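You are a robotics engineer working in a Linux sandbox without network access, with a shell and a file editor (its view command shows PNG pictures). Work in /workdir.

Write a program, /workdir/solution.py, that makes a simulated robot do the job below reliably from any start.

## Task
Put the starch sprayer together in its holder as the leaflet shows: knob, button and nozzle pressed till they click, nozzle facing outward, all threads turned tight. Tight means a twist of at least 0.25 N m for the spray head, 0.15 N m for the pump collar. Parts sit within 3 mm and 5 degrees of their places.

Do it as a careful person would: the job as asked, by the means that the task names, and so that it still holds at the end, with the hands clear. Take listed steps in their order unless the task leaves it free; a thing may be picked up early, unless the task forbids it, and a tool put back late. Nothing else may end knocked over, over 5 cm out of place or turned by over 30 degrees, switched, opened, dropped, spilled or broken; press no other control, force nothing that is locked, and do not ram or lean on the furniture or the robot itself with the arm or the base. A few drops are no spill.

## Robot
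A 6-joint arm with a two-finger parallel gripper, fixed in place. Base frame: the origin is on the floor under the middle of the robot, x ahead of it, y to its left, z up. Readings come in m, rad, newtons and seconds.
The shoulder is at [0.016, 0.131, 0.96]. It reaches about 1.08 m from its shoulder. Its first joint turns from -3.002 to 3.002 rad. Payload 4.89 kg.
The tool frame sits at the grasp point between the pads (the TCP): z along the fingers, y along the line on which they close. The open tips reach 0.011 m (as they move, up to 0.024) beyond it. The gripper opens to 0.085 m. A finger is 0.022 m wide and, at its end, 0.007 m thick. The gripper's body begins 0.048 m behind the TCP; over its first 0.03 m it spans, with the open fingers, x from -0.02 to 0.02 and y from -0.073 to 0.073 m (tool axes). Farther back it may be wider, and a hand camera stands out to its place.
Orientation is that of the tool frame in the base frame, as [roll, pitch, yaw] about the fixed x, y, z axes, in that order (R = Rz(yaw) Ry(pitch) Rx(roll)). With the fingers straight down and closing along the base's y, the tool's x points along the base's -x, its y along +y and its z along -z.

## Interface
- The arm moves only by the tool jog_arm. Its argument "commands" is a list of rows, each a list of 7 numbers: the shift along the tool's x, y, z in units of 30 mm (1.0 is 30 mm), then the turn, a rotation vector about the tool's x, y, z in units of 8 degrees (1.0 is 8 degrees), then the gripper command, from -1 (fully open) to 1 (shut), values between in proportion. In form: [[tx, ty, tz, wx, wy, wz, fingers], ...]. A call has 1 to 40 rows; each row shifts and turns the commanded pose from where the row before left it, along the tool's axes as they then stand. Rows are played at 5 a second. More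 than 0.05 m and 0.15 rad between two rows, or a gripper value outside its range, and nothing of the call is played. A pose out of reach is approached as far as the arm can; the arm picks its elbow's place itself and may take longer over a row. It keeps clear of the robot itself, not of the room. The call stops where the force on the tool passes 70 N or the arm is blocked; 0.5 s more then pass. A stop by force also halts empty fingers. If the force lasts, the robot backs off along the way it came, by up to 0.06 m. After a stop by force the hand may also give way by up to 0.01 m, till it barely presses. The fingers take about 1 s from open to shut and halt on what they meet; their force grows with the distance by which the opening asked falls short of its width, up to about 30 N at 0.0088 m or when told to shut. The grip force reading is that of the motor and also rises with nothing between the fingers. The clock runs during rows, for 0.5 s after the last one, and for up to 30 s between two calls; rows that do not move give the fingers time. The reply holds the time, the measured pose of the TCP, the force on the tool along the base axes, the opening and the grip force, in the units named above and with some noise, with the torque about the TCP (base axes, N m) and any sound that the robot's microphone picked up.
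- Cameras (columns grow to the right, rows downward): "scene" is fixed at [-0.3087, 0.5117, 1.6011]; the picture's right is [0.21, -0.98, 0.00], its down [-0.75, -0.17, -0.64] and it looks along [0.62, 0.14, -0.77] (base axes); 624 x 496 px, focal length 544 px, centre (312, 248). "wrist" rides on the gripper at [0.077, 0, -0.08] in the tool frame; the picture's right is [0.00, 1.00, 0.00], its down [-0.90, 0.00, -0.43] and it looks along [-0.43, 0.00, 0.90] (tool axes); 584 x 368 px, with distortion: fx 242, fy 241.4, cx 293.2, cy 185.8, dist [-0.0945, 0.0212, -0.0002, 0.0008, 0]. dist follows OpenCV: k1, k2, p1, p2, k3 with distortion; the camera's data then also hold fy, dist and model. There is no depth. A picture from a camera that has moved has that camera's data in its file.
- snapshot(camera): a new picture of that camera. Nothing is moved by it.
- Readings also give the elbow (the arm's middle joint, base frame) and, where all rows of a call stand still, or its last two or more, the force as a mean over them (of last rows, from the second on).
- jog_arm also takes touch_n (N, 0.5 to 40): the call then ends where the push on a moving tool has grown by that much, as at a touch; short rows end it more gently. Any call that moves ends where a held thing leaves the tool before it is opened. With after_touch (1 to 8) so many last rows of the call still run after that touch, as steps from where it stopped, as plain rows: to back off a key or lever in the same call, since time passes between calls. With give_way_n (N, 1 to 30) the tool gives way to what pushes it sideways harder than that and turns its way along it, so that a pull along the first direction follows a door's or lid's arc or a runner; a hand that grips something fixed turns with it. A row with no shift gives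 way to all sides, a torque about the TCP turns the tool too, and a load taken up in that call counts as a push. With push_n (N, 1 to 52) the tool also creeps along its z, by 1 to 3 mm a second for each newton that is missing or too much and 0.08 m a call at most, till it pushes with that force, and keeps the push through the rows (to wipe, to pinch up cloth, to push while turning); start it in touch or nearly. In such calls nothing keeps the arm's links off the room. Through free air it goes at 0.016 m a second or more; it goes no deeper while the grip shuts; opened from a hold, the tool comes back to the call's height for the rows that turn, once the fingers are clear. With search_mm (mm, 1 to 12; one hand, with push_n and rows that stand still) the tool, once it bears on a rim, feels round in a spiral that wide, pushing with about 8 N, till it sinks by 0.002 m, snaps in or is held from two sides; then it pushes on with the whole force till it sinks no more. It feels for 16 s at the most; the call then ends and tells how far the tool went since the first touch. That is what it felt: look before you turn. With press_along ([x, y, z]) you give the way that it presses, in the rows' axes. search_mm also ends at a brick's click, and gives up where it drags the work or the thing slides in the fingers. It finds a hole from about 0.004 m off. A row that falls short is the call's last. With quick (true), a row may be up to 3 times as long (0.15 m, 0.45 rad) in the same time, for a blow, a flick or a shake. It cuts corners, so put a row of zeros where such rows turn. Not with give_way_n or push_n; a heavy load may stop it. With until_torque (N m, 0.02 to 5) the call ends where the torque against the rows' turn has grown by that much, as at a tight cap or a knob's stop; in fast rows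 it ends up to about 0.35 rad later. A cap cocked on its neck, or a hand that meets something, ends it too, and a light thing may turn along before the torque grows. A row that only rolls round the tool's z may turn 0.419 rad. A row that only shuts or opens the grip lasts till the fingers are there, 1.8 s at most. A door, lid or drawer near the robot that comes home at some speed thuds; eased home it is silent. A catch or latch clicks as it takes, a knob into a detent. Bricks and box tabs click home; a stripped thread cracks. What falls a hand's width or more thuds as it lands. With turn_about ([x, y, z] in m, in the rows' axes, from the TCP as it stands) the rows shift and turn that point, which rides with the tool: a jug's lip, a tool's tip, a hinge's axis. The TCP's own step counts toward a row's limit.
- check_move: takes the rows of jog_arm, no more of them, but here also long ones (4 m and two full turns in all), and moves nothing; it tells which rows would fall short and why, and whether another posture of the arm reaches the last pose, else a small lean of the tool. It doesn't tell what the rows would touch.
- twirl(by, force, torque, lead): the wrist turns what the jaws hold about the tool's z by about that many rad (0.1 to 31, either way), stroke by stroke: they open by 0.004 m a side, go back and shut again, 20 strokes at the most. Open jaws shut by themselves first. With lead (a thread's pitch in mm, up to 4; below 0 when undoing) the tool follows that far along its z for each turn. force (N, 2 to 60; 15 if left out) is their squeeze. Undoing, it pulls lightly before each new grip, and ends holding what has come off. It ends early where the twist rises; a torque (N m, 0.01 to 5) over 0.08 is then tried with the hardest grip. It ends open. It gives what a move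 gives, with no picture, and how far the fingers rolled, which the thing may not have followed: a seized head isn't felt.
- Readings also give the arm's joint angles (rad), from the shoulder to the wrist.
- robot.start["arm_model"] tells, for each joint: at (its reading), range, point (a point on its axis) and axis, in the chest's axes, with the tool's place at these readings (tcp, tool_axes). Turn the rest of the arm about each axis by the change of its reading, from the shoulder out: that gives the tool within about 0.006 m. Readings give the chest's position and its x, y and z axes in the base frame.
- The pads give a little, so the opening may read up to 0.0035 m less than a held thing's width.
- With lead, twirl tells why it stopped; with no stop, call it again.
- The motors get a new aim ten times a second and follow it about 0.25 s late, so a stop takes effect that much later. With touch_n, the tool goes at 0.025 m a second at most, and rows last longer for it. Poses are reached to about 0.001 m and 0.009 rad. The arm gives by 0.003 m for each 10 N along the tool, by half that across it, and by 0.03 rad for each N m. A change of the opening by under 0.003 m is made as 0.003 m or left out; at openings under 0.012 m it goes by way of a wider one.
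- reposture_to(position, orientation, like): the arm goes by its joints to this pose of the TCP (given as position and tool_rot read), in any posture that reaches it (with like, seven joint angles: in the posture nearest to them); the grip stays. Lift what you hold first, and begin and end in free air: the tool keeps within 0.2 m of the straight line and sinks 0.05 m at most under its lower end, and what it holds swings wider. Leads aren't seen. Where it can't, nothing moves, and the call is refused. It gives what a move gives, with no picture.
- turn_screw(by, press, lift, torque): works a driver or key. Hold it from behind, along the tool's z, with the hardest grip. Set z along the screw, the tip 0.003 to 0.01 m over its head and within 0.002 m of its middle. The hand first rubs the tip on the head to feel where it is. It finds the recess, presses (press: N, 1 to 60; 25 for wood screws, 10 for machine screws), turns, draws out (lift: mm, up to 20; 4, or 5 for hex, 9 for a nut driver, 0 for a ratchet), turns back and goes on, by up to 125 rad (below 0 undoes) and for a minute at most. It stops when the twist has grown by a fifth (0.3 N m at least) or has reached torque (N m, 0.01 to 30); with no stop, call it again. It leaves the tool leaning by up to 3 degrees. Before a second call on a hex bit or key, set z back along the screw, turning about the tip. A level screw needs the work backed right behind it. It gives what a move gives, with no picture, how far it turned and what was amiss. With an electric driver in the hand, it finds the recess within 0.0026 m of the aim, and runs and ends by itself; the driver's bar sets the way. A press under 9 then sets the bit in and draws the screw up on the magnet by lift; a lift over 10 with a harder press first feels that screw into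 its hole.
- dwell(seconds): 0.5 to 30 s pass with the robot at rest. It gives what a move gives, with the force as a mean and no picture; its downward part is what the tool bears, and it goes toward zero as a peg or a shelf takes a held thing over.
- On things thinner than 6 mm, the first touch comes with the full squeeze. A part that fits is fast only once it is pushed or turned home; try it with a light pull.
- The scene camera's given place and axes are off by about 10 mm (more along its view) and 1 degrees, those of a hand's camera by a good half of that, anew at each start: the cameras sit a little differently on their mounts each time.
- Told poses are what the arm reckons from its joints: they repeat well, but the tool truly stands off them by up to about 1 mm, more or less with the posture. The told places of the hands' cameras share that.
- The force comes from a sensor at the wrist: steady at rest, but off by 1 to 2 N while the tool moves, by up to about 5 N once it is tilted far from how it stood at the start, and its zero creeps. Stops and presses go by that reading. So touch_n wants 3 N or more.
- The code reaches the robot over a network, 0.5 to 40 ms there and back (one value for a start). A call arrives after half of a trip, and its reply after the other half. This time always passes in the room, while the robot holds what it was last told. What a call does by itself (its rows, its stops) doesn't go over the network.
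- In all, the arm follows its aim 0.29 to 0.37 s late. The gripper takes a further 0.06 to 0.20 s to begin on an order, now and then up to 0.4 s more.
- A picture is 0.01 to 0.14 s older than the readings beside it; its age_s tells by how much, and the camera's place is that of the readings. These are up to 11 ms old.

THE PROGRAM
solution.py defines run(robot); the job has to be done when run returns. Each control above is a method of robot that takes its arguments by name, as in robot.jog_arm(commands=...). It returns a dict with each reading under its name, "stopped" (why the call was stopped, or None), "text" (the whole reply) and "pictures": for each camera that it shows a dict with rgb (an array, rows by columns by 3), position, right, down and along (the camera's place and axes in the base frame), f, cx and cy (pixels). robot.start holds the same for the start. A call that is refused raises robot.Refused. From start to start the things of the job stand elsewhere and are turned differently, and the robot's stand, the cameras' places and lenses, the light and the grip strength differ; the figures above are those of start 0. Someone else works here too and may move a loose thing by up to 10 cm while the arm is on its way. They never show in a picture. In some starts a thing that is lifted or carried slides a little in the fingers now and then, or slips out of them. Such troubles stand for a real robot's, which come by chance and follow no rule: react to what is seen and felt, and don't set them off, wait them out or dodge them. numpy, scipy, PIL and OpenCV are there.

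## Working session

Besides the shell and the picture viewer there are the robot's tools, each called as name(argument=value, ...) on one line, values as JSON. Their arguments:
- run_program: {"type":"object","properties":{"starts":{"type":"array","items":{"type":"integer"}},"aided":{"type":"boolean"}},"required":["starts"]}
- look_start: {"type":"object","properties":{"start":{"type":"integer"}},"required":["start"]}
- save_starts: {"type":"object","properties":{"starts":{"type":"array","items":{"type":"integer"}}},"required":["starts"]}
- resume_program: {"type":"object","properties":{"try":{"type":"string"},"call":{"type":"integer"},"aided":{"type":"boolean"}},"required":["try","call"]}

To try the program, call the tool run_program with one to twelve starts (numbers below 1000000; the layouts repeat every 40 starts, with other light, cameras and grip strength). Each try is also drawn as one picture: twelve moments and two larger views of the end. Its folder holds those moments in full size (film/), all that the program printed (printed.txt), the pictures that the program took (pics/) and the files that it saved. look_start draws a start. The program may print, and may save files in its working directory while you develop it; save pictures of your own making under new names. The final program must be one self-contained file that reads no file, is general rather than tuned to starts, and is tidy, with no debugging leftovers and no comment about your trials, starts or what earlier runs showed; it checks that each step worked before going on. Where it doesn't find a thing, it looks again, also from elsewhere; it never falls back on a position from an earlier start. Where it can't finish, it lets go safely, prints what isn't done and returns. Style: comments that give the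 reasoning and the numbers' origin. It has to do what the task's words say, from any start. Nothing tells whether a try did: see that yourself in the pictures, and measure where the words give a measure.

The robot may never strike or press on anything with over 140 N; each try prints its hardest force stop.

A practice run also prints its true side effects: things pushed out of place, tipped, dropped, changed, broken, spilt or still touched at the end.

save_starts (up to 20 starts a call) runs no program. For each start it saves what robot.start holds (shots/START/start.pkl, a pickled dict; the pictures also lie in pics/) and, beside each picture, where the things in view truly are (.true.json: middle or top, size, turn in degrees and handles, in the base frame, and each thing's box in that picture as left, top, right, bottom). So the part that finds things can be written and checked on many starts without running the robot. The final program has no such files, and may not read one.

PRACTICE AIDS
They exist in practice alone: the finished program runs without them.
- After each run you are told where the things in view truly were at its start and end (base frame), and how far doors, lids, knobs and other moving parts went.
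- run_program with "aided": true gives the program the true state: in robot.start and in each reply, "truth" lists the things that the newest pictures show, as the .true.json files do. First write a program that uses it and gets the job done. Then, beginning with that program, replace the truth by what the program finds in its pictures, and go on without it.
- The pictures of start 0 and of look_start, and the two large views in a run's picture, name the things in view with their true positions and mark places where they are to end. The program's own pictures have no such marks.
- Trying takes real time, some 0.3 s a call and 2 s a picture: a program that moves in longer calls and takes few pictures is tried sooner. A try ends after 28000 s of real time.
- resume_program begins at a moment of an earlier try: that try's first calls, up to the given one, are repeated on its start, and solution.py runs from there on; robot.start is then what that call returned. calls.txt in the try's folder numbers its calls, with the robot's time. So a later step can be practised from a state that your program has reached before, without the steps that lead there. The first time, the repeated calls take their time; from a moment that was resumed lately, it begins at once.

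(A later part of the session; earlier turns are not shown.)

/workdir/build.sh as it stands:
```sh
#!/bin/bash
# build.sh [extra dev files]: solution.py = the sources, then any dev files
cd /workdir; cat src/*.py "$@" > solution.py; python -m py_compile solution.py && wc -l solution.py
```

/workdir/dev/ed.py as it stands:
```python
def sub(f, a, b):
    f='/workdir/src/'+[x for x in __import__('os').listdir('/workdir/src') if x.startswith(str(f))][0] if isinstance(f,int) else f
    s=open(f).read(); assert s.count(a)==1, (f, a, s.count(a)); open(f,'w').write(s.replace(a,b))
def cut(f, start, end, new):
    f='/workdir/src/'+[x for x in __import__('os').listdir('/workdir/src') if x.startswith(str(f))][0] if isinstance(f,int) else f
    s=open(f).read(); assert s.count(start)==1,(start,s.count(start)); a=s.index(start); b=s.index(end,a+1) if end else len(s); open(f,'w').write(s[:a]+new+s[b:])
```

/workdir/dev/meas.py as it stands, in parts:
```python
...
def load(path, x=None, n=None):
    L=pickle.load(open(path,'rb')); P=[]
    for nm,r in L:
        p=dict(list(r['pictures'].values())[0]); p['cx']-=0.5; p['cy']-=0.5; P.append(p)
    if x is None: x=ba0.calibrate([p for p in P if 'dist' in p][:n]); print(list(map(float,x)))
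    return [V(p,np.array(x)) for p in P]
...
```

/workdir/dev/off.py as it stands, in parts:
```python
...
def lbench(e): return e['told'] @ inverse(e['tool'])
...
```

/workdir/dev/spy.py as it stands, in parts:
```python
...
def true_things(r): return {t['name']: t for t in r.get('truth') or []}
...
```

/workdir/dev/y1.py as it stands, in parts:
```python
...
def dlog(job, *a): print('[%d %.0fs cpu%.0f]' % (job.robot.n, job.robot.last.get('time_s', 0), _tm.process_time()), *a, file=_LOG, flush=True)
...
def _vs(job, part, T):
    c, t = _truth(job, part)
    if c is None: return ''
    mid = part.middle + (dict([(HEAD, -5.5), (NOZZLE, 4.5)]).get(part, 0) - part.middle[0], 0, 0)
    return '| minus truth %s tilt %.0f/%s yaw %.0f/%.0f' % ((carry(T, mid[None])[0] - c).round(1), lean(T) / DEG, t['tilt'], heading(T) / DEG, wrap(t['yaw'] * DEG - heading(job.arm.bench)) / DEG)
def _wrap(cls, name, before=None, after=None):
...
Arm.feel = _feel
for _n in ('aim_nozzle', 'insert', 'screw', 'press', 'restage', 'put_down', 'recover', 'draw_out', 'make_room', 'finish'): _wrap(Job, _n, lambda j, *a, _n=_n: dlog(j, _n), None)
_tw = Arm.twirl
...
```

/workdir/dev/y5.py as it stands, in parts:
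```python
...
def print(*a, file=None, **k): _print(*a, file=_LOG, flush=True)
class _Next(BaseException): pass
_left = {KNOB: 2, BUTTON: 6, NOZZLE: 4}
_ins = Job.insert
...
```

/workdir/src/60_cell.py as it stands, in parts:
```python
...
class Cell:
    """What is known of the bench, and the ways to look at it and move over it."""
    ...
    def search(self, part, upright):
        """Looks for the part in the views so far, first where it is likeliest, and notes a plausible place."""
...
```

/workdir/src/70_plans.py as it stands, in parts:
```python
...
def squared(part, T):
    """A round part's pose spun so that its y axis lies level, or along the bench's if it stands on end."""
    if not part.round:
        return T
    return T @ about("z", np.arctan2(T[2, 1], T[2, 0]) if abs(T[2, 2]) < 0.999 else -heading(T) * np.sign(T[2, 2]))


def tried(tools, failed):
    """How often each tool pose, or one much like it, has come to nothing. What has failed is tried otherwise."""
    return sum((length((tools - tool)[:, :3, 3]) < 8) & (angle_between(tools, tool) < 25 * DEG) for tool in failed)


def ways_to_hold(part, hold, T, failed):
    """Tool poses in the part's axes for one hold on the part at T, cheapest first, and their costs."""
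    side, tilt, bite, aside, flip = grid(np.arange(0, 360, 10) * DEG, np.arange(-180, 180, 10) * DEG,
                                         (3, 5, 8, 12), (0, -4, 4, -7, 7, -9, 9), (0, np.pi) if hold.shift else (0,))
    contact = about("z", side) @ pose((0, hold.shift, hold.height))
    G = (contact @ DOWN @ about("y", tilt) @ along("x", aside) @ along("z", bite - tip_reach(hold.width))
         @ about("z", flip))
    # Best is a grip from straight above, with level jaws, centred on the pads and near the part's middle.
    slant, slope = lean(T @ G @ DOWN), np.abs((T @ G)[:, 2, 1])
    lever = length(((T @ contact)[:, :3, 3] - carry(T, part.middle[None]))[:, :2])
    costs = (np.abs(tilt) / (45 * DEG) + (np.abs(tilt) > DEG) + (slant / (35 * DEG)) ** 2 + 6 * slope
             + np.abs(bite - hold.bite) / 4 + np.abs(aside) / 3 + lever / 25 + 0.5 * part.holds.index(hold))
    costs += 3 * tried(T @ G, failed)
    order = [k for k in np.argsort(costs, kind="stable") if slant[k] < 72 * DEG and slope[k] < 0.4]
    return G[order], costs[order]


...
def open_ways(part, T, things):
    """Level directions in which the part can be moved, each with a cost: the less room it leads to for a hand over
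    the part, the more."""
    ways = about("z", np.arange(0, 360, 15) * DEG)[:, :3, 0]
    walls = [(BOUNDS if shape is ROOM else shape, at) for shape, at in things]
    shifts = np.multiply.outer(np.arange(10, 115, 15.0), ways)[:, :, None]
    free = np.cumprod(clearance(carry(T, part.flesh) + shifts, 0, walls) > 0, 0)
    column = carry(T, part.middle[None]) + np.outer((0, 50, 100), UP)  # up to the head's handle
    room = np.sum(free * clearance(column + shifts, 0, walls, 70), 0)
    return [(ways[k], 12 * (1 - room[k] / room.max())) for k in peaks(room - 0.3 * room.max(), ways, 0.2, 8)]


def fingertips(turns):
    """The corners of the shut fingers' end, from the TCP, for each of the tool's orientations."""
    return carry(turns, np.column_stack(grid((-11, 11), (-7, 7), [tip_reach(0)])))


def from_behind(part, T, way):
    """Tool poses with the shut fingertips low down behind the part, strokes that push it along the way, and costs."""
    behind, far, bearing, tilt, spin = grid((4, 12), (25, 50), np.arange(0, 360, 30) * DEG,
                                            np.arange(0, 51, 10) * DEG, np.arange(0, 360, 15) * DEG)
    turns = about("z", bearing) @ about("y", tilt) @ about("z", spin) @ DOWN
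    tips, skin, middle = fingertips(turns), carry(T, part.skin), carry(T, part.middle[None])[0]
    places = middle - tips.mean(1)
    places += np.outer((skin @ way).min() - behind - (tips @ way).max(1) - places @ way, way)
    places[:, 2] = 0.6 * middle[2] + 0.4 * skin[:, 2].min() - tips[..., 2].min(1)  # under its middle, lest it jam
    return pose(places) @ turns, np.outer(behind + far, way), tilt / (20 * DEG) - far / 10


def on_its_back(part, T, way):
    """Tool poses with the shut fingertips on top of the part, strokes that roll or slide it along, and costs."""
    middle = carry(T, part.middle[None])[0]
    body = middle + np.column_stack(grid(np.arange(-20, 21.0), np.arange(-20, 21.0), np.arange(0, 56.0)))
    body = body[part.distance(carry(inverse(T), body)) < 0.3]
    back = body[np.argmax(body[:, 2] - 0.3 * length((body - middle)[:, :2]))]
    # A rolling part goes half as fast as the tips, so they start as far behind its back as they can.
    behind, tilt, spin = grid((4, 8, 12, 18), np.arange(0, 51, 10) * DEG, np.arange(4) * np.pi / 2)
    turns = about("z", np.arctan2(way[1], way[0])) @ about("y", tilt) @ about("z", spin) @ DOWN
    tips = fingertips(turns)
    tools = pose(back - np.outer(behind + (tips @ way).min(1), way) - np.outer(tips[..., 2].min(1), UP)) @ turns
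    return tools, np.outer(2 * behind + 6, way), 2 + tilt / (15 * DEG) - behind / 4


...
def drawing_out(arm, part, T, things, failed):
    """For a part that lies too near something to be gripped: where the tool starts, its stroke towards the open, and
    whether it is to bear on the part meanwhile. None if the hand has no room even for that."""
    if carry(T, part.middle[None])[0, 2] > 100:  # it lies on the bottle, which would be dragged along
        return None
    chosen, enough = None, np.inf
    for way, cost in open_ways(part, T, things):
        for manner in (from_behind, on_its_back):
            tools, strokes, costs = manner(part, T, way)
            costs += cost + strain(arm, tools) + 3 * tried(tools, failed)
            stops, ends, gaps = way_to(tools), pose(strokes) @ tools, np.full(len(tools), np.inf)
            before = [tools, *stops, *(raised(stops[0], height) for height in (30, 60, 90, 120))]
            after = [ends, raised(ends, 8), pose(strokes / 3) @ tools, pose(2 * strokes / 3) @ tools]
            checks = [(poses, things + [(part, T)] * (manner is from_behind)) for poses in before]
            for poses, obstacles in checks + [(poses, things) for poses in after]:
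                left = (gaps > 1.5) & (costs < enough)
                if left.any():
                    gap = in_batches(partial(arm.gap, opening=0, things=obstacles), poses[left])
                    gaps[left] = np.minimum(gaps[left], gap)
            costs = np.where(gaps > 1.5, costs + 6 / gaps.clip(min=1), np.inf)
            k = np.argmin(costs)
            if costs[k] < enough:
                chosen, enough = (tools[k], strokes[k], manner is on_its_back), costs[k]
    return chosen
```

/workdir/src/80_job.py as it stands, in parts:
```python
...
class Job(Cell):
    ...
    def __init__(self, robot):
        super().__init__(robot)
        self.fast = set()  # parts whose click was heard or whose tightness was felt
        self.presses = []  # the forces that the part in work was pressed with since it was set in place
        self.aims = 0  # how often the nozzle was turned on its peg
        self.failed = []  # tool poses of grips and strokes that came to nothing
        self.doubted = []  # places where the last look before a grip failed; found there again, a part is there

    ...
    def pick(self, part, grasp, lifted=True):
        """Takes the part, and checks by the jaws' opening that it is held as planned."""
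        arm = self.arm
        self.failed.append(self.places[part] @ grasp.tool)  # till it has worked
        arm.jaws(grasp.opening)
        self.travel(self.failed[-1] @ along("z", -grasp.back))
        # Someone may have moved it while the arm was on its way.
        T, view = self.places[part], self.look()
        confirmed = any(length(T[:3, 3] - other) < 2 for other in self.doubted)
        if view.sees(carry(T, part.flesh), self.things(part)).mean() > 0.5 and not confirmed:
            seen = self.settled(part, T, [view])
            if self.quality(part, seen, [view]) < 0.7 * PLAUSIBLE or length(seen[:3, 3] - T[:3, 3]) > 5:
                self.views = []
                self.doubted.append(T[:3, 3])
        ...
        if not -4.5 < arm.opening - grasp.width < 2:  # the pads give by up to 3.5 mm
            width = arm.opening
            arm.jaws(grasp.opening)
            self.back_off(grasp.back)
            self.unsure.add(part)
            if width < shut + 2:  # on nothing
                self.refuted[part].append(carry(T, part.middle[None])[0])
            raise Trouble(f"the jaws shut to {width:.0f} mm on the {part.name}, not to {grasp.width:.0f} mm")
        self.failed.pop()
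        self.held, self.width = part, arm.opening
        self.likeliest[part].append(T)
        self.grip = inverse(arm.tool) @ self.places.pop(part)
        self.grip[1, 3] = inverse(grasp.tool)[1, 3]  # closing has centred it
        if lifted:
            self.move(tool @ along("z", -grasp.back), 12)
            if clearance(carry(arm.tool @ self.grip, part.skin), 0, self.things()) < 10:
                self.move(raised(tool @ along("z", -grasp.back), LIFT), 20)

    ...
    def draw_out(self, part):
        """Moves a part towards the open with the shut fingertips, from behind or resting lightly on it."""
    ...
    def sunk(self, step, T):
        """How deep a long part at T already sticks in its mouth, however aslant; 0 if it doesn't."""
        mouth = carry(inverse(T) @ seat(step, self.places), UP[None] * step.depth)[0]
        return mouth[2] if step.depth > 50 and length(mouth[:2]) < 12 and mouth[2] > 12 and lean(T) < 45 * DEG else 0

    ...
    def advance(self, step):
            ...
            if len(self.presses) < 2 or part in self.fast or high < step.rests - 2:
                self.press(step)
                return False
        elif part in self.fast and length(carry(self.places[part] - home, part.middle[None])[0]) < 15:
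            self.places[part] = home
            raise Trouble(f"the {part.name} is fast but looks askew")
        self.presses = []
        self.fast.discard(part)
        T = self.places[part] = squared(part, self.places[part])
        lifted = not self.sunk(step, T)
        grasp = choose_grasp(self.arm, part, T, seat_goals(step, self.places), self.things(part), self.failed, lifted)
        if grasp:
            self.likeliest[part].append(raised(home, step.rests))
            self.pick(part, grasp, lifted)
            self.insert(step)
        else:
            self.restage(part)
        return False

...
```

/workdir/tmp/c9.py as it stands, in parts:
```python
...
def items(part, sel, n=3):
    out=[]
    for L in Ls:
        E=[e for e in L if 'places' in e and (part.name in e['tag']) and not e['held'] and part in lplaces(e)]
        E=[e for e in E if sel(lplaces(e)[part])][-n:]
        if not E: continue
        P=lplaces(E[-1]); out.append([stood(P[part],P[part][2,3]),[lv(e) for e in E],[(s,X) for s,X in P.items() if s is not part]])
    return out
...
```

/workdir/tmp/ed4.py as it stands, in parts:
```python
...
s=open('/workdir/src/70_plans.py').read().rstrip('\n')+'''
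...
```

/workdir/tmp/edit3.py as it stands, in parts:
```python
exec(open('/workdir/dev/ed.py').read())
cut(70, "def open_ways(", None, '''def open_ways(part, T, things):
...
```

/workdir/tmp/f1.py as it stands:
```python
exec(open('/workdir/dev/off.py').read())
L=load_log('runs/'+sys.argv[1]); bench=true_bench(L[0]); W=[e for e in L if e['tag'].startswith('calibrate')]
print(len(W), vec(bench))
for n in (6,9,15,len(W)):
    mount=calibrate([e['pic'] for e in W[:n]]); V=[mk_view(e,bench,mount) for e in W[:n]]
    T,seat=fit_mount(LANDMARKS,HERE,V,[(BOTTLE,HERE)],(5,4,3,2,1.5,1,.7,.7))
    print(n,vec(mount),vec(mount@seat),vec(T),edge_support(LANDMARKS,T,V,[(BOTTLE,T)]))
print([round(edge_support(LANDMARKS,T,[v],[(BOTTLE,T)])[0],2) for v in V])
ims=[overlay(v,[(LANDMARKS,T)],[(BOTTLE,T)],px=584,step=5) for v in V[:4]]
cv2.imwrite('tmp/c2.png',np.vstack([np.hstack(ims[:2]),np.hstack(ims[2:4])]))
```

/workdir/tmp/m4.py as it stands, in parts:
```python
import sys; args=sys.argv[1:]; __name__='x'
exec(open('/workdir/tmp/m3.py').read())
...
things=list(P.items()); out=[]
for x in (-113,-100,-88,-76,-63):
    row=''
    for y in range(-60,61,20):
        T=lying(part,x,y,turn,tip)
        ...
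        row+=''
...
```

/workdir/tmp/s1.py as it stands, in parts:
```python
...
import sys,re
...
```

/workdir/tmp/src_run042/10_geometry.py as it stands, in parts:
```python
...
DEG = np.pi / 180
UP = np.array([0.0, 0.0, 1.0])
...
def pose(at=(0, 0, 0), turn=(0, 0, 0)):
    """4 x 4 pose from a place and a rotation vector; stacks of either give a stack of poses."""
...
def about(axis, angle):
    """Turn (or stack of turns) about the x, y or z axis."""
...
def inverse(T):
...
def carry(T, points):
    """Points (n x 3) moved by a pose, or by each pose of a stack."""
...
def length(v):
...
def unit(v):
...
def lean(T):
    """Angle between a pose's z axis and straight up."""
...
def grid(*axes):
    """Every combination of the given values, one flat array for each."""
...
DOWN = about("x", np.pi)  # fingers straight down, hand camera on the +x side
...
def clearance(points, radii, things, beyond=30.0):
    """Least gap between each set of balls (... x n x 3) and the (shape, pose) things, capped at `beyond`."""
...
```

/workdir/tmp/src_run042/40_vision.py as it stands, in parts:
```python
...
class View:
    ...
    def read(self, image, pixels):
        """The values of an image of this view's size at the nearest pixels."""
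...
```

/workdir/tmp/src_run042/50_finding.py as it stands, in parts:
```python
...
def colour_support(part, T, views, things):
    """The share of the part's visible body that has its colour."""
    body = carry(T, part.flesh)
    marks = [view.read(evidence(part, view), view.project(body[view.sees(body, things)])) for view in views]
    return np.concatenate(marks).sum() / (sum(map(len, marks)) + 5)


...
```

```bash
cd /workdir; cat > tmp/edit4.py <<'EOF'
exec(open('/workdir/dev/ed.py').read())
sub(70, '''    free = np.cumprod(clearance(carry(T, part.flesh) + shifts, 0, walls) > 0, 0)
''', '''    body = carry(T, part.flesh)
    free = np.cumprod(clearance(body + shifts, 0, walls) > min(0, clearance(body, 0, walls) - 1), 0)
''')
sub(70, '''    behind, tilt, spin = grid((4, 8, 12, 18), np.arange(0, 51, 10) * DEG, np.arange(4) * np.pi / 2)
    turns = about("z", np.arctan2(way[1], way[0])) @ about("y", tilt) @ about("z", spin) @ DOWN
    tips = fingertips(turns)
    tools = pose(back - np.outer(behind + (tips @ way).min(1), way) - np.outer(tips[..., 2].min(1), UP)) @ turns
    return tools, np.outer(2 * behind + 6, way), 2 + tilt / (15 * DEG) - behind / 4
''', '''    behind, aslant, tilt, spin = grid((4, 8, 12, 18), np.arange(-45, 46, 15) * DEG, np.arange(0, 51, 10) * DEG,
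                                      np.arange(0, 360, 15) * DEG)
    turns = about("z", np.arctan2(way[1], way[0]) + aslant) @ about("y", tilt) @ about("z", spin) @ DOWN
    tips = fingertips(turns)
    places = back - tips.mean(1)
    places += np.outer(back @ way - behind - (tips @ way).min(1) - places @ way, way)
    places[:, 2] = back[2] - tips[..., 2].min(1)
    costs = 2 + tilt / (15 * DEG) - behind / 4 + np.abs(aslant) / (20 * DEG) + np.abs(np.sin(2 * spin))
    return pose(places) @ turns, np.outer(2 * behind + 6, way), costs
''')
EOF
python tmp/edit4.py; awk 'length>120' src/*.py
export OMP_NUM_THREADS=1 OPENBLAS_NUM_THREADS=1; timeout 550 python tmp/m4.py "thumb button" 90 90 & timeout 550 python tmp/m4.py "thumb button" 180 0 & wait
```

```text
thumb button 180 0 cpu 97
p-105/5:62 b -75/5:42 b -75/4:42 b -60/5:22 b  60/4:30 b  60/4:42 b  45/4:42 
p-120/2:54 p-105/4:54 p -90/5:54 b  75/3:30 b  75/3:42 p  75/2:54 b  45/2:42 
p-135/2:54 p-120/4:62 p-105/5:62 p  90/4:29 p  75/3:62 p  75/2:54 p  60/1:54 
b-135/1:42 p-120/3:54 p-105/3:54 p  90/4:29 p  90/3:54 p  75/2:62 p  75/1:62 
p -30/2:54 b-135/1:14 b-120/2:14 b-120/3:14 b  90/3:30 b  90/2:42 p  60/2:62 
thumb button 90 90 cpu 98
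p-120/5:62 b -75/5:42 b -75/5:42 b -60/5:14 b  60/3:14 b  60/3:22 b  45/4:42 
p-120/3:54 p-105/5:62 p  90/3:29 b  75/3:30 b  75/3:42 p  75/2:54 b  45/2:42 
p-120/2:54 p-120/4:62 p-105/5:62 p  90/4:29 p  75/3:62 p  75/3:62 p  60/1:54 
b-135/1:42 b-120/3:42 p 105/4:54 p  90/4:29 p  90/3:54 p  75/2:54 p  75/1:54 
b-150/0:22 b-135/1:14 b-120/2:14 b-120/3:14 b  90/3:30 b  90/2:42 p  60/2:62 
```

```bash
cd /workdir
sed -i 's/_left = {KNOB: 2, BUTTON: 6, NOZZLE: 4}/_left = {KNOB: 2, BUTTON: 4, NOZZLE: 3}/' dev/y5.py; sed -i "s/'make_room', 'finish'/'make_room', 'finish'/" dev/y1.py; cat >> dev/y1.py <<'EOF'
_ow = Cell.open_wide
def _open_wide(s):
    n = s.robot.n; _ow(s)
    if s.robot.n > n + 1: dlog(s, 'open_wide went home')
Cell.open_wide = _open_wide
EOF
./build.sh dev/spy.py dev/y1.py dev/y5.py
```

```text
2184 solution.py
```

run_program(starts=[735,720,726,729,738,733], aided=true)

```text
start 735: the program ran to its end; ended at 1978 s after 1167 calls; force stops 0; side effects: none; picture: runs/046_start735/film.png
truly, at the start (base frame, m): dip tube middle [0.093, 0.532, 0.791], turned 170.0 degrees; sealing ring middle [0.255, 0.575, 0.756], turned 0.0 degrees; pump barrel middle [-0.007, 0.49, 0.785], turned -76.0 degrees; pump plunger middle [-0.005, 0.78, 0.8], turned 0.0 degrees; spray head middle [0.28, 0.732, 0.765], turned -41.0 degrees; pump collar middle [0.266, 0.467, 0.749], turned -42.0 degrees; pump knob middle [0.323, 0.63, 0.75], turned -8.0 degrees; thumb button middle [0.052, 0.604, 0.749], turned -8.0 degrees; spray nozzle middle [0.11, 0.784, 0.75], turned -18.0 degrees; brown lead middle [-0.23, 0.653, 0.743]; yellow lead middle [-0.355, 0.654, 0.743]; brown plug middle [-0.196, 0.726, 0.746], turned 0.0 degrees; blue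 plug middle [-0.13, 0.726, 0.746], turned 0.0 degrees; brown plug middle [-0.264, 0.726, 0.746], turned 0.0 degrees
truly, at the end (base frame, m): dip tube middle [0.145, 0.659, 0.803], turned 170.0 degrees; sealing ring middle [0.301, 0.615, 0.746], turned 177.0 degrees; pump barrel middle [-0.007, 0.49, 0.785], turned -76.0 degrees; pump plunger middle [-0.005, 0.78, 0.8], turned 0.0 degrees; spray head middle [0.28, 0.732, 0.765], turned -41.0 degrees; pump collar middle [0.266, 0.467, 0.749], turned -42.0 degrees; pump knob middle [0.335, 0.643, 0.75], turned -19.0 degrees; thumb button middle [0.052, 0.604, 0.749], turned -8.0 degrees; spray nozzle middle [0.11, 0.784, 0.75], turned -18.0 degrees; starch bottle middle [0.145, 0.66, 0.803], turned 0.0 degrees; leaflet middle [0.135, 0.944, 0.873], turned -5.0 degrees; blue plug middle [-0.13, 0.726, 0.746], turned 0.0 degrees; brown plug middle [-0.196, 0.726, 0.746], turned 0.0 degrees; brown lead middle [-0.23, 0.653, 0.743]
left [2, 4, 3]

start 720: the program ran to its end; ended at 4038 s after 2086 calls; force stops 0; side effects: none; picture: runs/046_start720/film.png
truly, at the start (base frame, m): dip tube middle [0.217, 0.594, 0.791], turned -116.0 degrees; sealing ring middle [0.305, 0.675, 0.756], turned 0.0 degrees; pump barrel middle [0.14, 0.903, 0.785], turned 106.0 degrees; pump plunger middle [0.045, 0.88, 0.8], turned 0.0 degrees; spray head middle [0.256, 0.886, 0.765], turned -10.0 degrees; pump collar middle [0.39, 0.767, 0.749], turned 13.0 degrees; pump knob middle [0.41, 0.641, 0.75], turned -19.0 degrees; thumb button middle [0.112, 0.564, 0.749], turned -69.0 degrees; spray nozzle middle [0.325, 0.787, 0.75], turned 32.0 degrees; starch bottle middle [0.195, 0.76, 0.803],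 turned 0.0 degrees
truly, at the end (base frame, m): spray head middle [0.189, 0.761, 0.867], turned 0.0 degrees; pump collar middle [0.195, 0.761, 0.889], turned 10.0 degrees; pump knob middle [0.194, 0.76, 0.919], turned 159.0 degrees; thumb button middle [0.145, 0.761, 0.87], turned 173.0 degrees; spray nozzle middle [0.254, 0.761, 0.883], turned 0.0 degrees; starch bottle middle [0.195, 0.761, 0.803], turned 0.0 degrees; blue plug middle [-0.08, 0.826, 0.746], turned 0.0 degrees; leaflet middle [0.188, 1.061, 0.873], turned 2.0 degrees; brown plug middle [-0.146, 0.826, 0.746], turned 0.0 degrees; brown lead middle [-0.18, 0.753, 0.743]
left [0, 0, 0]

start 726: the program ran to its end; ended at 3452 s after 1736 calls; force stops 0; side effects: none; picture: runs/046_start726/film.png
truly, at the start (base frame, m): dip tube middle [0.391, 0.3, 0.791], turned -102.0 degrees; sealing ring middle [0.66, 0.161, 0.756], turned -44.0 degrees; pump barrel middle [0.435, 0.467, 0.785], turned -7.0 degrees; pump plunger middle [0.619, 0.484, 0.8], turned -45.0 degrees; spray head middle [0.801, 0.298, 0.765], turned 104.0 degrees; pump collar middle [0.583, 0.094, 0.749], turned 0.0 degrees; pump knob middle [0.739, 0.199, 0.75], turned 31.0 degrees; thumb button middle [0.556, 0.231, 0.749], turned -64.0 degrees; spray nozzle middle [0.778, 0.159, 0.75], turned -166.0 degrees; brown lead middle [0.37, 0.554, 0.743]; yellow lead middle [0.282, 0.643, 0.743]; brown plug middle [0.397, 0.629, 0.746], turned -45.0 degrees; yellow plug middle [0.357, 0.669, 0.746], turned -45.0 degrees; brown plug middle [0.445, 0.581, 0.746], turned -45.0 degrees; yellow plug middle [0.309, 0.718, 0.746], turned -45.0 degrees
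truly, at the end (base frame, m): spray head middle [0.636, 0.299, 0.867], turned -48.0 degrees; pump collar middle [0.64, 0.295, 0.889], turned 5.0 degrees; pump knob middle [0.641, 0.294, 0.919], turned -104.0 degrees; thumb button middle [0.607, 0.332, 0.871], turned -150.0 degrees; spray nozzle middle [0.68, 0.25, 0.883], turned -46.0 degrees; starch bottle middle [0.64, 0.295, 0.803], turned -45.0 degrees; blue plug middle [0.492, 0.534, 0.746], turned -45.0 degrees; leaflet middle [0.844, 0.526, 0.873], turned -47.0 degrees; brown plug middle [0.445, 0.581, 0.746], turned -45.0 degrees; brown lead middle [0.37, 0.554, 0.743]
left [0, 0, 0]

start 729: the program ran to its end; ended at 4525 s after 2220 calls; force stops 0; side effects: none; picture: runs/046_start729/film.png
truly, at the start (base frame, m): dip tube middle [0.049, 0.857, 0.791], turned -177.0 degrees; sealing ring middle [0.355, 0.625, 0.756], turned 0.0 degrees; pump barrel middle [0.273, 0.836, 0.785], turned -53.0 degrees; pump plunger middle [0.095, 0.83, 0.8], turned 0.0 degrees; spray head middle [0.39, 0.767, 0.765], turned -7.0 degrees; pump collar middle [0.187, 0.816, 0.749], turned -1.0 degrees; pump knob middle [0.309, 0.52, 0.75], turned 72.0 degrees; thumb button middle [0.195, 0.886, 0.749], turned -37.0 degrees; spray nozzle middle [0.144, 0.604, 0.75], turned 128.0 degrees
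truly, at the end (base frame, m): spray head middle [0.239, 0.71, 0.867], turned -1.0 degrees; pump collar middle [0.245, 0.71, 0.889], turned -36.0 degrees; pump knob middle [0.245, 0.711, 0.919], turned 94.0 degrees; thumb button middle [0.195, 0.711, 0.87], turned 64.0 degrees; spray nozzle middle [0.266, 0.481, 0.748], turned -111.0 degrees; starch bottle middle [0.245, 0.71, 0.803], turned -2.0 degrees; blue plug middle [-0.03, 0.776, 0.746], turned 0.0 degrees; leaflet middle [0.265, 1.029, 0.873], turned 0.0 degrees; brown plug middle [-0.096, 0.776, 0.746], turned 0.0 degrees; brown lead middle [-0.13, 0.703, 0.743]
left [0, 0, 1]

start 738: the program ran to its end; ended at 4945 s after 2492 calls; force stops 0; side effects: none; picture: runs/046_start738/film.png
truly, at the start (base frame, m): dip tube middle [0.757, 0.382, 0.791], turned 69.0 degrees; sealing ring middle [0.732, 0.088, 0.756], turned -43.0 degrees; pump barrel middle [0.652, 0.492, 0.785], turned 3.0 degrees; pump plunger middle [0.689, 0.414, 0.8], turned -45.0 degrees; spray head middle [0.863, 0.248, 0.765], turned -31.0 degrees; pump collar middle [0.904, 0.119, 0.749], turned -1.0 degrees; pump knob middle [0.594, 0.15, 0.75], turned -175.0 degrees; thumb button middle [0.523, 0.238, 0.749], turned 168.0 degrees; spray nozzle middle [0.717, 0.332, 0.75], turned -154.0 degrees
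truly, at the end (base frame, m): spray head middle [0.707, 0.227, 0.867], turned -46.0 degrees; pump collar middle [0.71, 0.223, 0.889], turned -4.0 degrees; pump knob middle [0.71, 0.222, 0.919], turned -80.0 degrees; thumb button middle [0.676, 0.259, 0.87], turned -153.0 degrees; spray nozzle middle [0.649, 0.309, 0.748], turned 92.0 degrees; starch bottle middle [0.71, 0.223, 0.803], turned -45.0 degrees; blue plug middle [0.563, 0.465, 0.746], turned -46.0 degrees; leaflet middle [0.913, 0.46, 0.873], turned -47.0 degrees; brown plug middle [0.513, 0.514, 0.746], turned -43.0 degrees; brown lead middle [0.44, 0.484, 0.743]
left [0, 0, 2]

start 733: the program ran to its end; ended at 3672 s after 1916 calls; force stops 0; side effects: none; picture: runs/046_start733/film.png
truly, at the start (base frame, m): dip tube middle [0.442, 0.425, 0.791], turned -127.0 degrees; sealing ring middle [0.702, 0.197, 0.756], turned -46.0 degrees; pump barrel middle [0.58, 0.514, 0.785], turned 3.0 degrees; pump plunger middle [0.654, 0.52, 0.8], turned -45.0 degrees; spray head middle [0.719, 0.408, 0.765], turned 135.0 degrees; pump collar middle [0.86, 0.304, 0.749], turned -16.0 degrees; pump knob middle [0.569, 0.152, 0.75], turned 120.0 degrees; thumb button middle [0.772, 0.197, 0.749], turned -126.0 degrees; spray nozzle middle [0.569, 0.255, 0.75], turned 155.0 degrees; starch bottle middle [0.675, 0.329, 0.803], turned -45.0 degrees
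truly, at the end (base frame, m): spray head middle [0.671, 0.332, 0.867], turned -45.0 degrees; pump collar middle [0.675, 0.328, 0.889], turned -24.0 degrees; pump knob middle [0.675, 0.328, 0.919], turned -73.0 degrees; thumb button middle [0.64, 0.364, 0.87], turned -142.0 degrees; spray nozzle middle [0.717, 0.286, 0.883], turned -45.0 degrees; starch bottle middle [0.675, 0.328, 0.803], turned -45.0 degrees; leaflet middle [0.886, 0.509, 0.873], turned -46.0 degrees; blue plug middle [0.527, 0.57, 0.746], turned -45.0 degrees; brown plug middle [0.48, 0.617, 0.746], turned -45.0 degrees; brown lead middle [0.405, 0.59, 0.743]
left [0, 0, 0]
```

```bash
cd /workdir; for r in 720 726 733; do python tmp/s1.py 046_start$r 900 | awk '{n=gsub(/\(/,"("); printf "%s:%d ", substr($2,1,1), n}'; echo; done; for r in 729 738; do echo == $r;  python tmp/s1.py 046_start$r 900 | awk '{n=gsub(/\(/,"("); printf "%s:%d ", substr($2,1,1), n}'; echo; python tmp/s1.py 046_start$r 700 | tail -1; done; grep -c "went home" runs/046*/dev.txt | tr '\n' ' '; echo; grep -v -E "approach|bottle|stock|recover|^the|^as|restage" runs/046_start735/dev.txt | sed -E 's/  */ /g; s/ [0-9]+s cpu[0-9]+//; s/minus truth/-T/; s/ yaw.*//; s/sealing //' | sed -n '9,50p' | cut -c1-110
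```

```text
k:2 k:3 b:3 b:2 b:3 b:6 n:11 n:6 n:6 
k:2 k:4 b:4 b:7 b:2 b:6 n:1 n:2 n:6 
k:2 k:3 b:4 b:6 b:13 b:4 n:2 n:2 n:3 
== 729
k:1 k:2 b:6 b:6 b:4 b:4 n:2 n:24 
7 nozzle 1431 (-71,-9/90) D (-73,-28/26) D (-76,-19/139) M !jaws (-63,-3/91) D (-70,-26/57) D (-63,-5/92) D (-65,-5/89) D (-62,-10/131) D (-72,-7/142) D (-74,10/81) D (-62,16/90) D (-60,13/53) D (-59,15/88) D (-61,15/67) D (-69,11/170) D (-60,21/88) D (-69,22/128) D (-60,15/91) D (-61,20/91) D (-74,26/160) M !jaws (-59,22/91) D (-60,58/90) D (-57,64/91) D (-54,76/90) M h !the spray nozzle could
== 738
k:4 k:3 b:1 b:12 b:6 b:5 n:24 
6 nozzle 1661 (-83,26/90) D (-90,31/135) D (-83,24/27) M !met (-82,27/28) M !met (-106,31/106) D (-88,33/36) D (-97,22/42) D (-97,26/134) D (-96,33/145) M !jaws (-87,32/88) D (-87,32/89) D (-94,30/143) M !jaws (-87,28/89) D (-96,22/14) D (-87,28/89) D (-96,27/141) M !jaws (-90,26/91) D (-98,22/146) D (-91,24/40) D (-92,17/145) M !jaws (-94,20/90) D (-116,15/85) D (-107,10/42) D (-101,20/139) D !the spray nozzle could
runs/046_start720/dev.txt:2 runs/046_start726/dev.txt:1 runs/046_start729/dev.txt:2 runs/046_start733/dev.txt:2 runs/046_start735/dev.txt:0 runs/046_start738/dev.txt:6 
[89] inspect dip tube -0.4 -0.8 11.9 -0.2 0.1 -0.0 q 0.59 | -T [-0.3 -0.1 0. ] tilt 0/0
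[100] inspect ring 110.1 -84.8 13.0 0.0 -0.0 -74.7 q 0.68 | -T [ 0. -0.4 -0.4] tilt 0/0
[100] pick ring tilt 0 cost 5.8 open 23 w 12
[110] held 11.5
[110] insert
[114] insert TROUBLE the ring left the fingers
[148] inspect ring 135.9 -73.6 8.2 -26.1 15.7 -115.9 q 0.69 | -T [ 0.1 -0.1 -0.4] tilt 25/156
[148] pick ring tilt 5 cost 9.6 open 23 w 12
[159] pick TROUBLE the jaws shut to 6 mm on the ring, not to 12 mm
[194] inspect ring 135.5 -76.1 8.6 39.6 -0.3 175.5 q 0.63 | -T [ 0.7 -0.7 -0. ] tilt 25/155
[194] pick ring tilt 5 cost 9.6 open 23 w 12
[206] pick TROUBLE the jaws shut to 6 mm on the ring, not to 12 mm
[241] inspect ring 136.2 -74.1 8.2 38.6 -0.3 175.3 q 0.63 | -T [ 0.3 -0.7 -0.4] tilt 25/156
[241] pick ring tilt 5 cost 9.9 open 23 w 12
[252] pick TROUBLE the jaws shut to 6 mm on the ring, not to 12 mm
[287] inspect ring 136.4 -72.4 8.1 38.1 -0.1 175.2 q 0.69 | -T [ 0.5 -0. -0.6] tilt 25/156
[287] pick ring tilt 5 cost 10.1 open 18 w 12
[298] pick TROUBLE the jaws shut to 6 mm on the ring, not to 12 mm
[333] inspect ring 136.6 -74.4 7.9 38.1 -0.2 175.4 q 0.68 | -T [-0.2 0. -0.7] tilt 25/156
[333] pick ring tilt 15 cost 11.1 open 23 w 12
[345] pick TROUBLE the jaws shut to 6 mm on the ring, not to 12 mm
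[380] inspect ring 138.4 -76.2 7.5 35.5 -0.4 175.8 q 0.70 | -T [ 0.5 0.2 -0.1] tilt 23/157
[380] pick ring tilt 5 cost 10.6 open 30 w 12
[391] pick TROUBLE the jaws shut to 7 mm on the ring, not to 12 mm
[426] inspect ring 138.6 -73.1 7.5 35.4 0.1 175.5 q 0.67 | -T [-0.3 -0.6 -0.1] tilt 23/157
[426] pick ring tilt 5 cost 10.9 open 30 w 12
[437] pick TROUBLE the jaws shut to 7 mm on the ring, not to 12 mm
[472] inspect ring 138.8 -68.6 7.5 31.1 6.6 153.5 q 0.67 | -T [-0.1 -0.1 -0.1] tilt 23/158
[472] pick ring tilt 7 cost 9.6 open 23 w 12
[483] pick TROUBLE the jaws shut to 6 mm on the ring, not to 12 mm
[518] inspect ring 138.6 -66.1 7.5 -35.2 0.3 -176.4 q 0.69 | -T [-0.3 -0.6 -0.1] tilt 23/158
[518] pick ring tilt 7 cost 10.0 open 23 w 12
[529] pick TROUBLE the jaws shut to 6 mm on the ring, not to 12 mm
[564] inspect ring 139.0 -64.2 7.5 13.6 19.4 68.3 q 0.67 | -T [ 0.1 0.2 -0.1] tilt 22/158
[564] pick ring tilt 9 cost 10.1 open 23 w 12
[575] pick TROUBLE the jaws shut to 7 mm on the ring, not to 12 mm
[610] inspect ring 139.9 -66.8 7.3 -32.1 3.3 -166.1 q 0.70 | -T [-0. -0.4 -0.2] tilt 22/158
[610] pick ring tilt 7 cost 11.0 open 30 w 12
[622] pick TROUBLE the jaws shut to 7 mm on the ring, not to 12 mm
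[657] inspect ring 140.2 -64.3 7.3 13.6 19.1 68.4 q 0.68 | -T [ 0.3 0.1 -0.3] tilt 22/159
[657] pick ring tilt 4 cost 10.9 open 30 w 12
[668] pick TROUBLE the jaws shut to 7 mm on the ring, not to 12 mm
```

```bash
cd /workdir
cat > tmp/s2.py <<'EOF'
"""s2.py RUN from to: the draws: manner, start, stroke done, stop, and the part's true move"""
import sys
exec(open('/workdir/dev/off.py').read())
stats=[]
for run in sys.argv[3:]:
    a,b=int(sys.argv[1]),int(sys.argv[2])
    C=pickle.load(open(f'runs/{run}/calls.pkl','rb')); L=pickle.load(open(f'runs/{run}/log.pkl','rb')); e=[e for e in L if 'places' in e][-1]
    e['told']=pose(1000*np.array(e['position']),Rotation.from_euler('xyz',e['tool_rot']).as_rotvec()); B=inverse(lbench(e))
    P=lambda r:B@pose(1000*np.array(r['position']),Rotation.from_euler('xyz',r['tool_rot']).as_rotvec())
    def truth(name,es):
        for e in es:
            t=true_things(e).get(name)
            if t: return carry(B,1000*np.array([t['centre']]))[0],t['tilt']
        return np.zeros(3),-1
    for k,(n,name,tag,kw,r) in enumerate(C):
        if tag.startswith('draw_out') and ('push_n' in kw or kw.get('touch_n')==5):
            part=tag[9:]; T0,T1=P(C[k-1][4]),P(r)
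            p0,t0=truth(part,[e for e in L if e['n']<n][::-1]); p1,t1=truth(part,[e for e in L if e['n']>n])
            d=(T1-T0)[:2,3]; got=(p1-p0)[:2]@unit(d)
            stats.append((part,'push_n' in kw,length(d),got))
            if a<=n<=b: print(n,'bp'['push_n' not in kw],'tilt%.0f'%(lean(T0@DOWN)/DEG),'rows',kw['commands'],'d',d.round(0),p0[:2].round(0),t0,'->',p1[:2].round(0),t1,(r['stopped'] or '')[:22])
for part in ('pump knob','thumb button','spray nozzle'):
    for m in (False,True):
        s=np.array([x[2:] for x in stats if x[0]==part and x[1]==m]).reshape(-1,2)
        if len(s): print(part,'bp'[not m],len(s),'stroke %.0f moved median %.0f, under 5: %d'%(s[:,0].mean(),np.median(s[:,1]),(s[:,1]<5).sum()))
EOF
python tmp/s2.py 1661 2100 046_start738 | head -12; python tmp/s2.py 0 0 046_start7{20,26,29,33,38}
```

```text
1689 b tilt30 rows 14 d [10. 41.] [-93.  21.] 90 -> [-92.  24.] 90 
1720 b tilt20 rows 14 d [11. 39.] [-92.  24.] 90 -> [-93.  25.] 90 
1836 b tilt30 rows 14 d [10. 40.] [-97.  29.] 90 -> [-97.  31.] 90 
1866 b tilt30 rows 14 d [11. 41.] [-97.  31.] 90 -> [-97.  32.] 90 
1896 b tilt20 rows 14 d [10. 40.] [-97.  32.] 90 -> [-97.  32.] 90 
1925 b tilt20 rows 14 d [12. 40.] [-97.  32.] 90 -> [-97.  32.] 90 
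2001 b tilt20 rows 14 d [11. 40.] [-98.  28.] 90 -> [-98.  27.] 90 
2033 b tilt30 rows 8 d [ 5. 21.] [-98.  27.] 90 -> [-98.  28.] 90 
pump knob p 1 stroke 55 moved median 48, under 5: 0
thumb button p 6 stroke 27 moved median 20, under 5: 3
thumb button b 2 stroke 35 moved median 15, under 5: 0
spray nozzle b 17 stroke 36 moved median 0, under 5: 16
pump knob p 4 stroke 54 moved median 48, under 5: 0
pump knob b 2 stroke 42 moved median 26, under 5: 0
thumb button p 24 stroke 29 moved median 15, under 5: 6
thumb button b 13 stroke 37 moved median 16, under 5: 4
spray nozzle p 10 stroke 32 moved median 10, under 5: 1
spray nozzle b 41 stroke 36 moved median 0, under 5: 35
```

```bash
cd /workdir; cat > tmp/edit5.py <<'EOF'
exec(open('/workdir/dev/ed.py').read())
sub(70, '''    order = [k for k in np.argsort(costs, kind="stable") if slant[k] < 72 * DEG and slope[k] < 0.4]
''', '''    fine = (slant < 72 * DEG) & (slope < 0.4)
    if hold.shift:  # the inner pad bridges the ring only with both its corners in
        fine &= (aside == 0) & (bite * np.cos(tilt) - 11 * np.abs(np.sin(tilt)) > 2)
    order = [k for k in np.argsort(costs, kind="stable") if fine[k]]
''')
sub(70, '''    costs = 2 + tilt / (15 * DEG) - behind / 4 + np.abs(aslant) / (20 * DEG) + np.abs(np.sin(2 * spin))
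    return pose(places) @ turns, np.outer(2 * behind + 6, way), costs
''', '''    costs = tilt / (15 * DEG) - behind / 4 + np.abs(aslant) / (20 * DEG) + np.abs(np.sin(2 * spin))
    # The tips have no better hold on it than the bench has, so this does little unless the part can roll that way.
    rolls = part.round * abs(T[:3, 2] @ np.cross(way, UP))
    return pose(places) @ turns, np.outer(2 * behind + 6, way), costs + 14 - 12 * rolls ** 2
''')
sub(80, '''        self.failed = []  # tool poses''', '''        self.misses = 0  # grips that have failed since the last good one
        self.failed = []  # tool poses''')
sub(80, '''        self.failed.append(self.places[part] @ grasp.tool)  # till it has worked
''', '''        self.failed.append(self.places[part] @ grasp.tool)  # till it has worked
        self.misses += 1
''')
sub(80, '''        self.failed.pop()
''', '''        self.failed.pop()
        self.misses = 0
''')
sub(80, '''        T = self.places[part] = squared(part, self.places[part])
        lifted = not self.sunk(step, T)
''', '''        T = self.places[part] = squared(part, self.places[part])
        if self.misses >= 3:  # it lies awkwardly, and may lie better after a nudge
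            self.misses = 0
            self.draw_out(part)
            return False
        lifted = not self.sunk(step, T)
''')
EOF
python tmp/edit5.py; awk 'length>120' src/*.py; grep -n "np.arange(0, 51, 10)" src/70_plans.py
export OMP_NUM_THREADS=1 OPENBLAS_NUM_THREADS=1; timeout 550 python tmp/m4.py "spray nozzle" 90 90 & timeout 550 python tmp/m4.py "spray nozzle" 90 0 & wait
```

```text
191:                                            np.arange(0, 51, 10) * DEG, np.arange(0, 360, 15) * DEG)
207:    behind, aslant, tilt, spin = grid((4, 8, 12, 18), np.arange(-45, 46, 15) * DEG, np.arange(0, 51, 10) * DEG,
spray nozzle 90 0 cpu 123
p-120/5:62 b -75/5:42 b -75/5:42 b -90/5:42 b  60/4:30 b  60/4:42 b  45/4:42 
p-120/3:62 p-105/4:62 p  90/3:37 b  75/3:30 b  75/3:42 p -90/2:37 p  90/2:62 
p-135/2:54 p-120/3:62 p  90/4:62 p  90/4:37 p  75/3:62 p  75/2:62 p  75/2:62 
p-120/3:54 p 105/2:54 p 105/4:54 p  90/4:37 p  90/3:62 p  75/2:54 p  60/1:54 
p -30/2:54 p 105/4:54 p  90/3:29 b 105/3:30 p  90/3:54 p  90/3:54 p  60/1:54 
spray nozzle 90 90 cpu 130
p-120/5:62 b -75/5:42 b -75/5:42 b -90/5:42 b  60/4:30 b  60/4:42 b  45/4:42 
p-120/3:62 p-105/5:62 p  90/3:37 p  90/4:29 b  75/3:42 p -90/2:37 p  90/2:62 
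p-120/2:62 p-120/3:62 p  90/4:62 p  90/4:37 p  75/3:62 p  75/2:62 p  75/2:62 
p -15/2:54 p 105/2:54 p 105/4:54 p  90/4:37 p  90/3:62 p  75/2:62 p  75/1:54 
p -45/4:62 p 105/4:54 p  90/3:29 b 105/3:30 b  90/3:42 p  90/3:62 p  60/1:54 
```

```bash
cd /workdir; cat > tmp/edit6.py <<'EOF'
exec(open('/workdir/dev/ed.py').read())
sub(70, '''    if carry(T, part.middle[None])[0, 2] > 100:  # it lies on the bottle, which would be dragged along
''', '''    if carry(T, part.skin)[:, 2].max() > 90:  # on or in the bottle, it would drag that along; or it stands tall
''')
sub(70, '''    behind, far, bearing, tilt, spin = grid((4, 12), (25, 50), np.arange(0, 360, 30) * DEG,
                                            np.arange(0, 51, 10) * DEG, np.arange(0, 360, 15) * DEG)
''', '''    behind, aside, far, bearing, tilt, spin = grid((4, 12), (0, -8, 8), (20, 50), np.arange(0, 360, 30) * DEG,
                                                   np.arange(0, 51, 10) * DEG, np.arange(0, 360, 15) * DEG)
''')
sub(70, '''    places = middle - tips.mean(1)
''', '''    places = middle - tips.mean(1) + np.outer(aside, np.cross(UP, way))
''')
sub(70, '''tilt / (20 * DEG) - far / 10
''', '''tilt / (20 * DEG) + np.abs(aside) / 4 - far / 10
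''')
EOF
python tmp/edit6.py; awk 'length>120' src/*.py
sed -i 's/for x in (-113,-100,-88,-76,-63)/for x in (-110,-100,-66)/; s/range(-60,61,20)/range(-40,41,20)/' tmp/m4.py; echo "import resource; print(resource.getrusage(0).ru_maxrss//1024)" >> tmp/m4.py
export OMP_NUM_THREADS=1 OPENBLAS_NUM_THREADS=1; timeout 550 python tmp/m4.py "spray nozzle" 90 90 & timeout 550 python tmp/m4.py "thumb button" 180 0 & wait
```

```text
thumb button 180 0 cpu 94
p -90/4:62 p -90/5:54 p  90/4:24 p -90/2:24 p -75/3:24 
p-105/4:54 p-105/5:62 p  75/5:24 p  75/3:54 p  60/2:54 
p 105/3:54 p 105/4:54 p 105/3:24 p  90/3:54 p  90/3:62 
162
spray nozzle 90 90 cpu 126
p -90/4:62 p  75/5:24 p  90/4:32 p -90/2:24 b  60/4:42 
p-105/5:62 p  75/5:62 p  75/5:24 p -90/2:24 p -90/2:54 
p 105/2:54 p 105/4:54 p 105/3:24 p  90/3:62 p  90/3:62 
163
```

```bash
cd /workdir
cat > tmp/f0.py <<'EOF'
"""collects the unsure inspects (3 views) of runs into tmp/cases.pkl"""
import sys,re
exec(open('/workdir/dev/off.py').read())
cases=[]
for r in sorted(glob.glob('runs/04[56]*')):
    L=pickle.load(open(f'{r}/log.pkl','rb')); W=[e for e in L if e['cam']=='wrist']
    F=sorted(glob.glob(f'{r}/pics/*_wrist.png'),key=lambda f:int(os.path.basename(f).split('_')[0]))
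    for e,f in zip(W,F): e['file']=f
    for l in open(f'{r}/dev.txt'):
        m=re.search(r'\[(\d+) .*inspect (\w+ \w+) (\S+) (\S+) (\S+) (\S+) (\S+) (\S+) q.*tilt (\d+)/(\d+)',l)
        if not m: continue
        n=int(m[1]); es=[e for e in W if e['n']<=n][-3:]
        if not all(e['tag']=='inspect '+m[2] and 'camera' in e for e in es) or es[0]['n']<n-25 or int(m[10])<8: continue
        cases.append(dict(run=r,n=n,part=m[2],es=es,est=int(m[9]),true=int(m[10])))
pickle.dump(cases,open('tmp/cases.pkl','wb'))
import collections
c=collections.Counter((x['part'],abs(x['est']-x['true'])>15 and not(x['part']=='sealing ring')) for x in cases); print(sorted(c.items()))
print(collections.Counter((x['part'][-4:],x['true']//10*10) for x in cases))
EOF
python tmp/f0.py
```

```text
[(('pump knob', False), 48), (('pump knob', True), 1), (('sealing ring', False), 22), (('spray nozzle', False), 66), (('spray nozzle', True), 35), (('thumb button', False), 163), (('thumb button', True), 85)]
Counter({('tton', 90): 157, ('zzle', 90): 94, ('tton', 180): 70, ('knob', 90): 38, ('tton', 50): 19, ('ring', 150): 14, ('knob', 180): 10, ('ring', 170): 7, ('zzle', 180): 6, ('knob', 130): 1, ('zzle', 160): 1, ('tton', 60): 1, ('tton', 70): 1, ('ring', 160): 1})
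```

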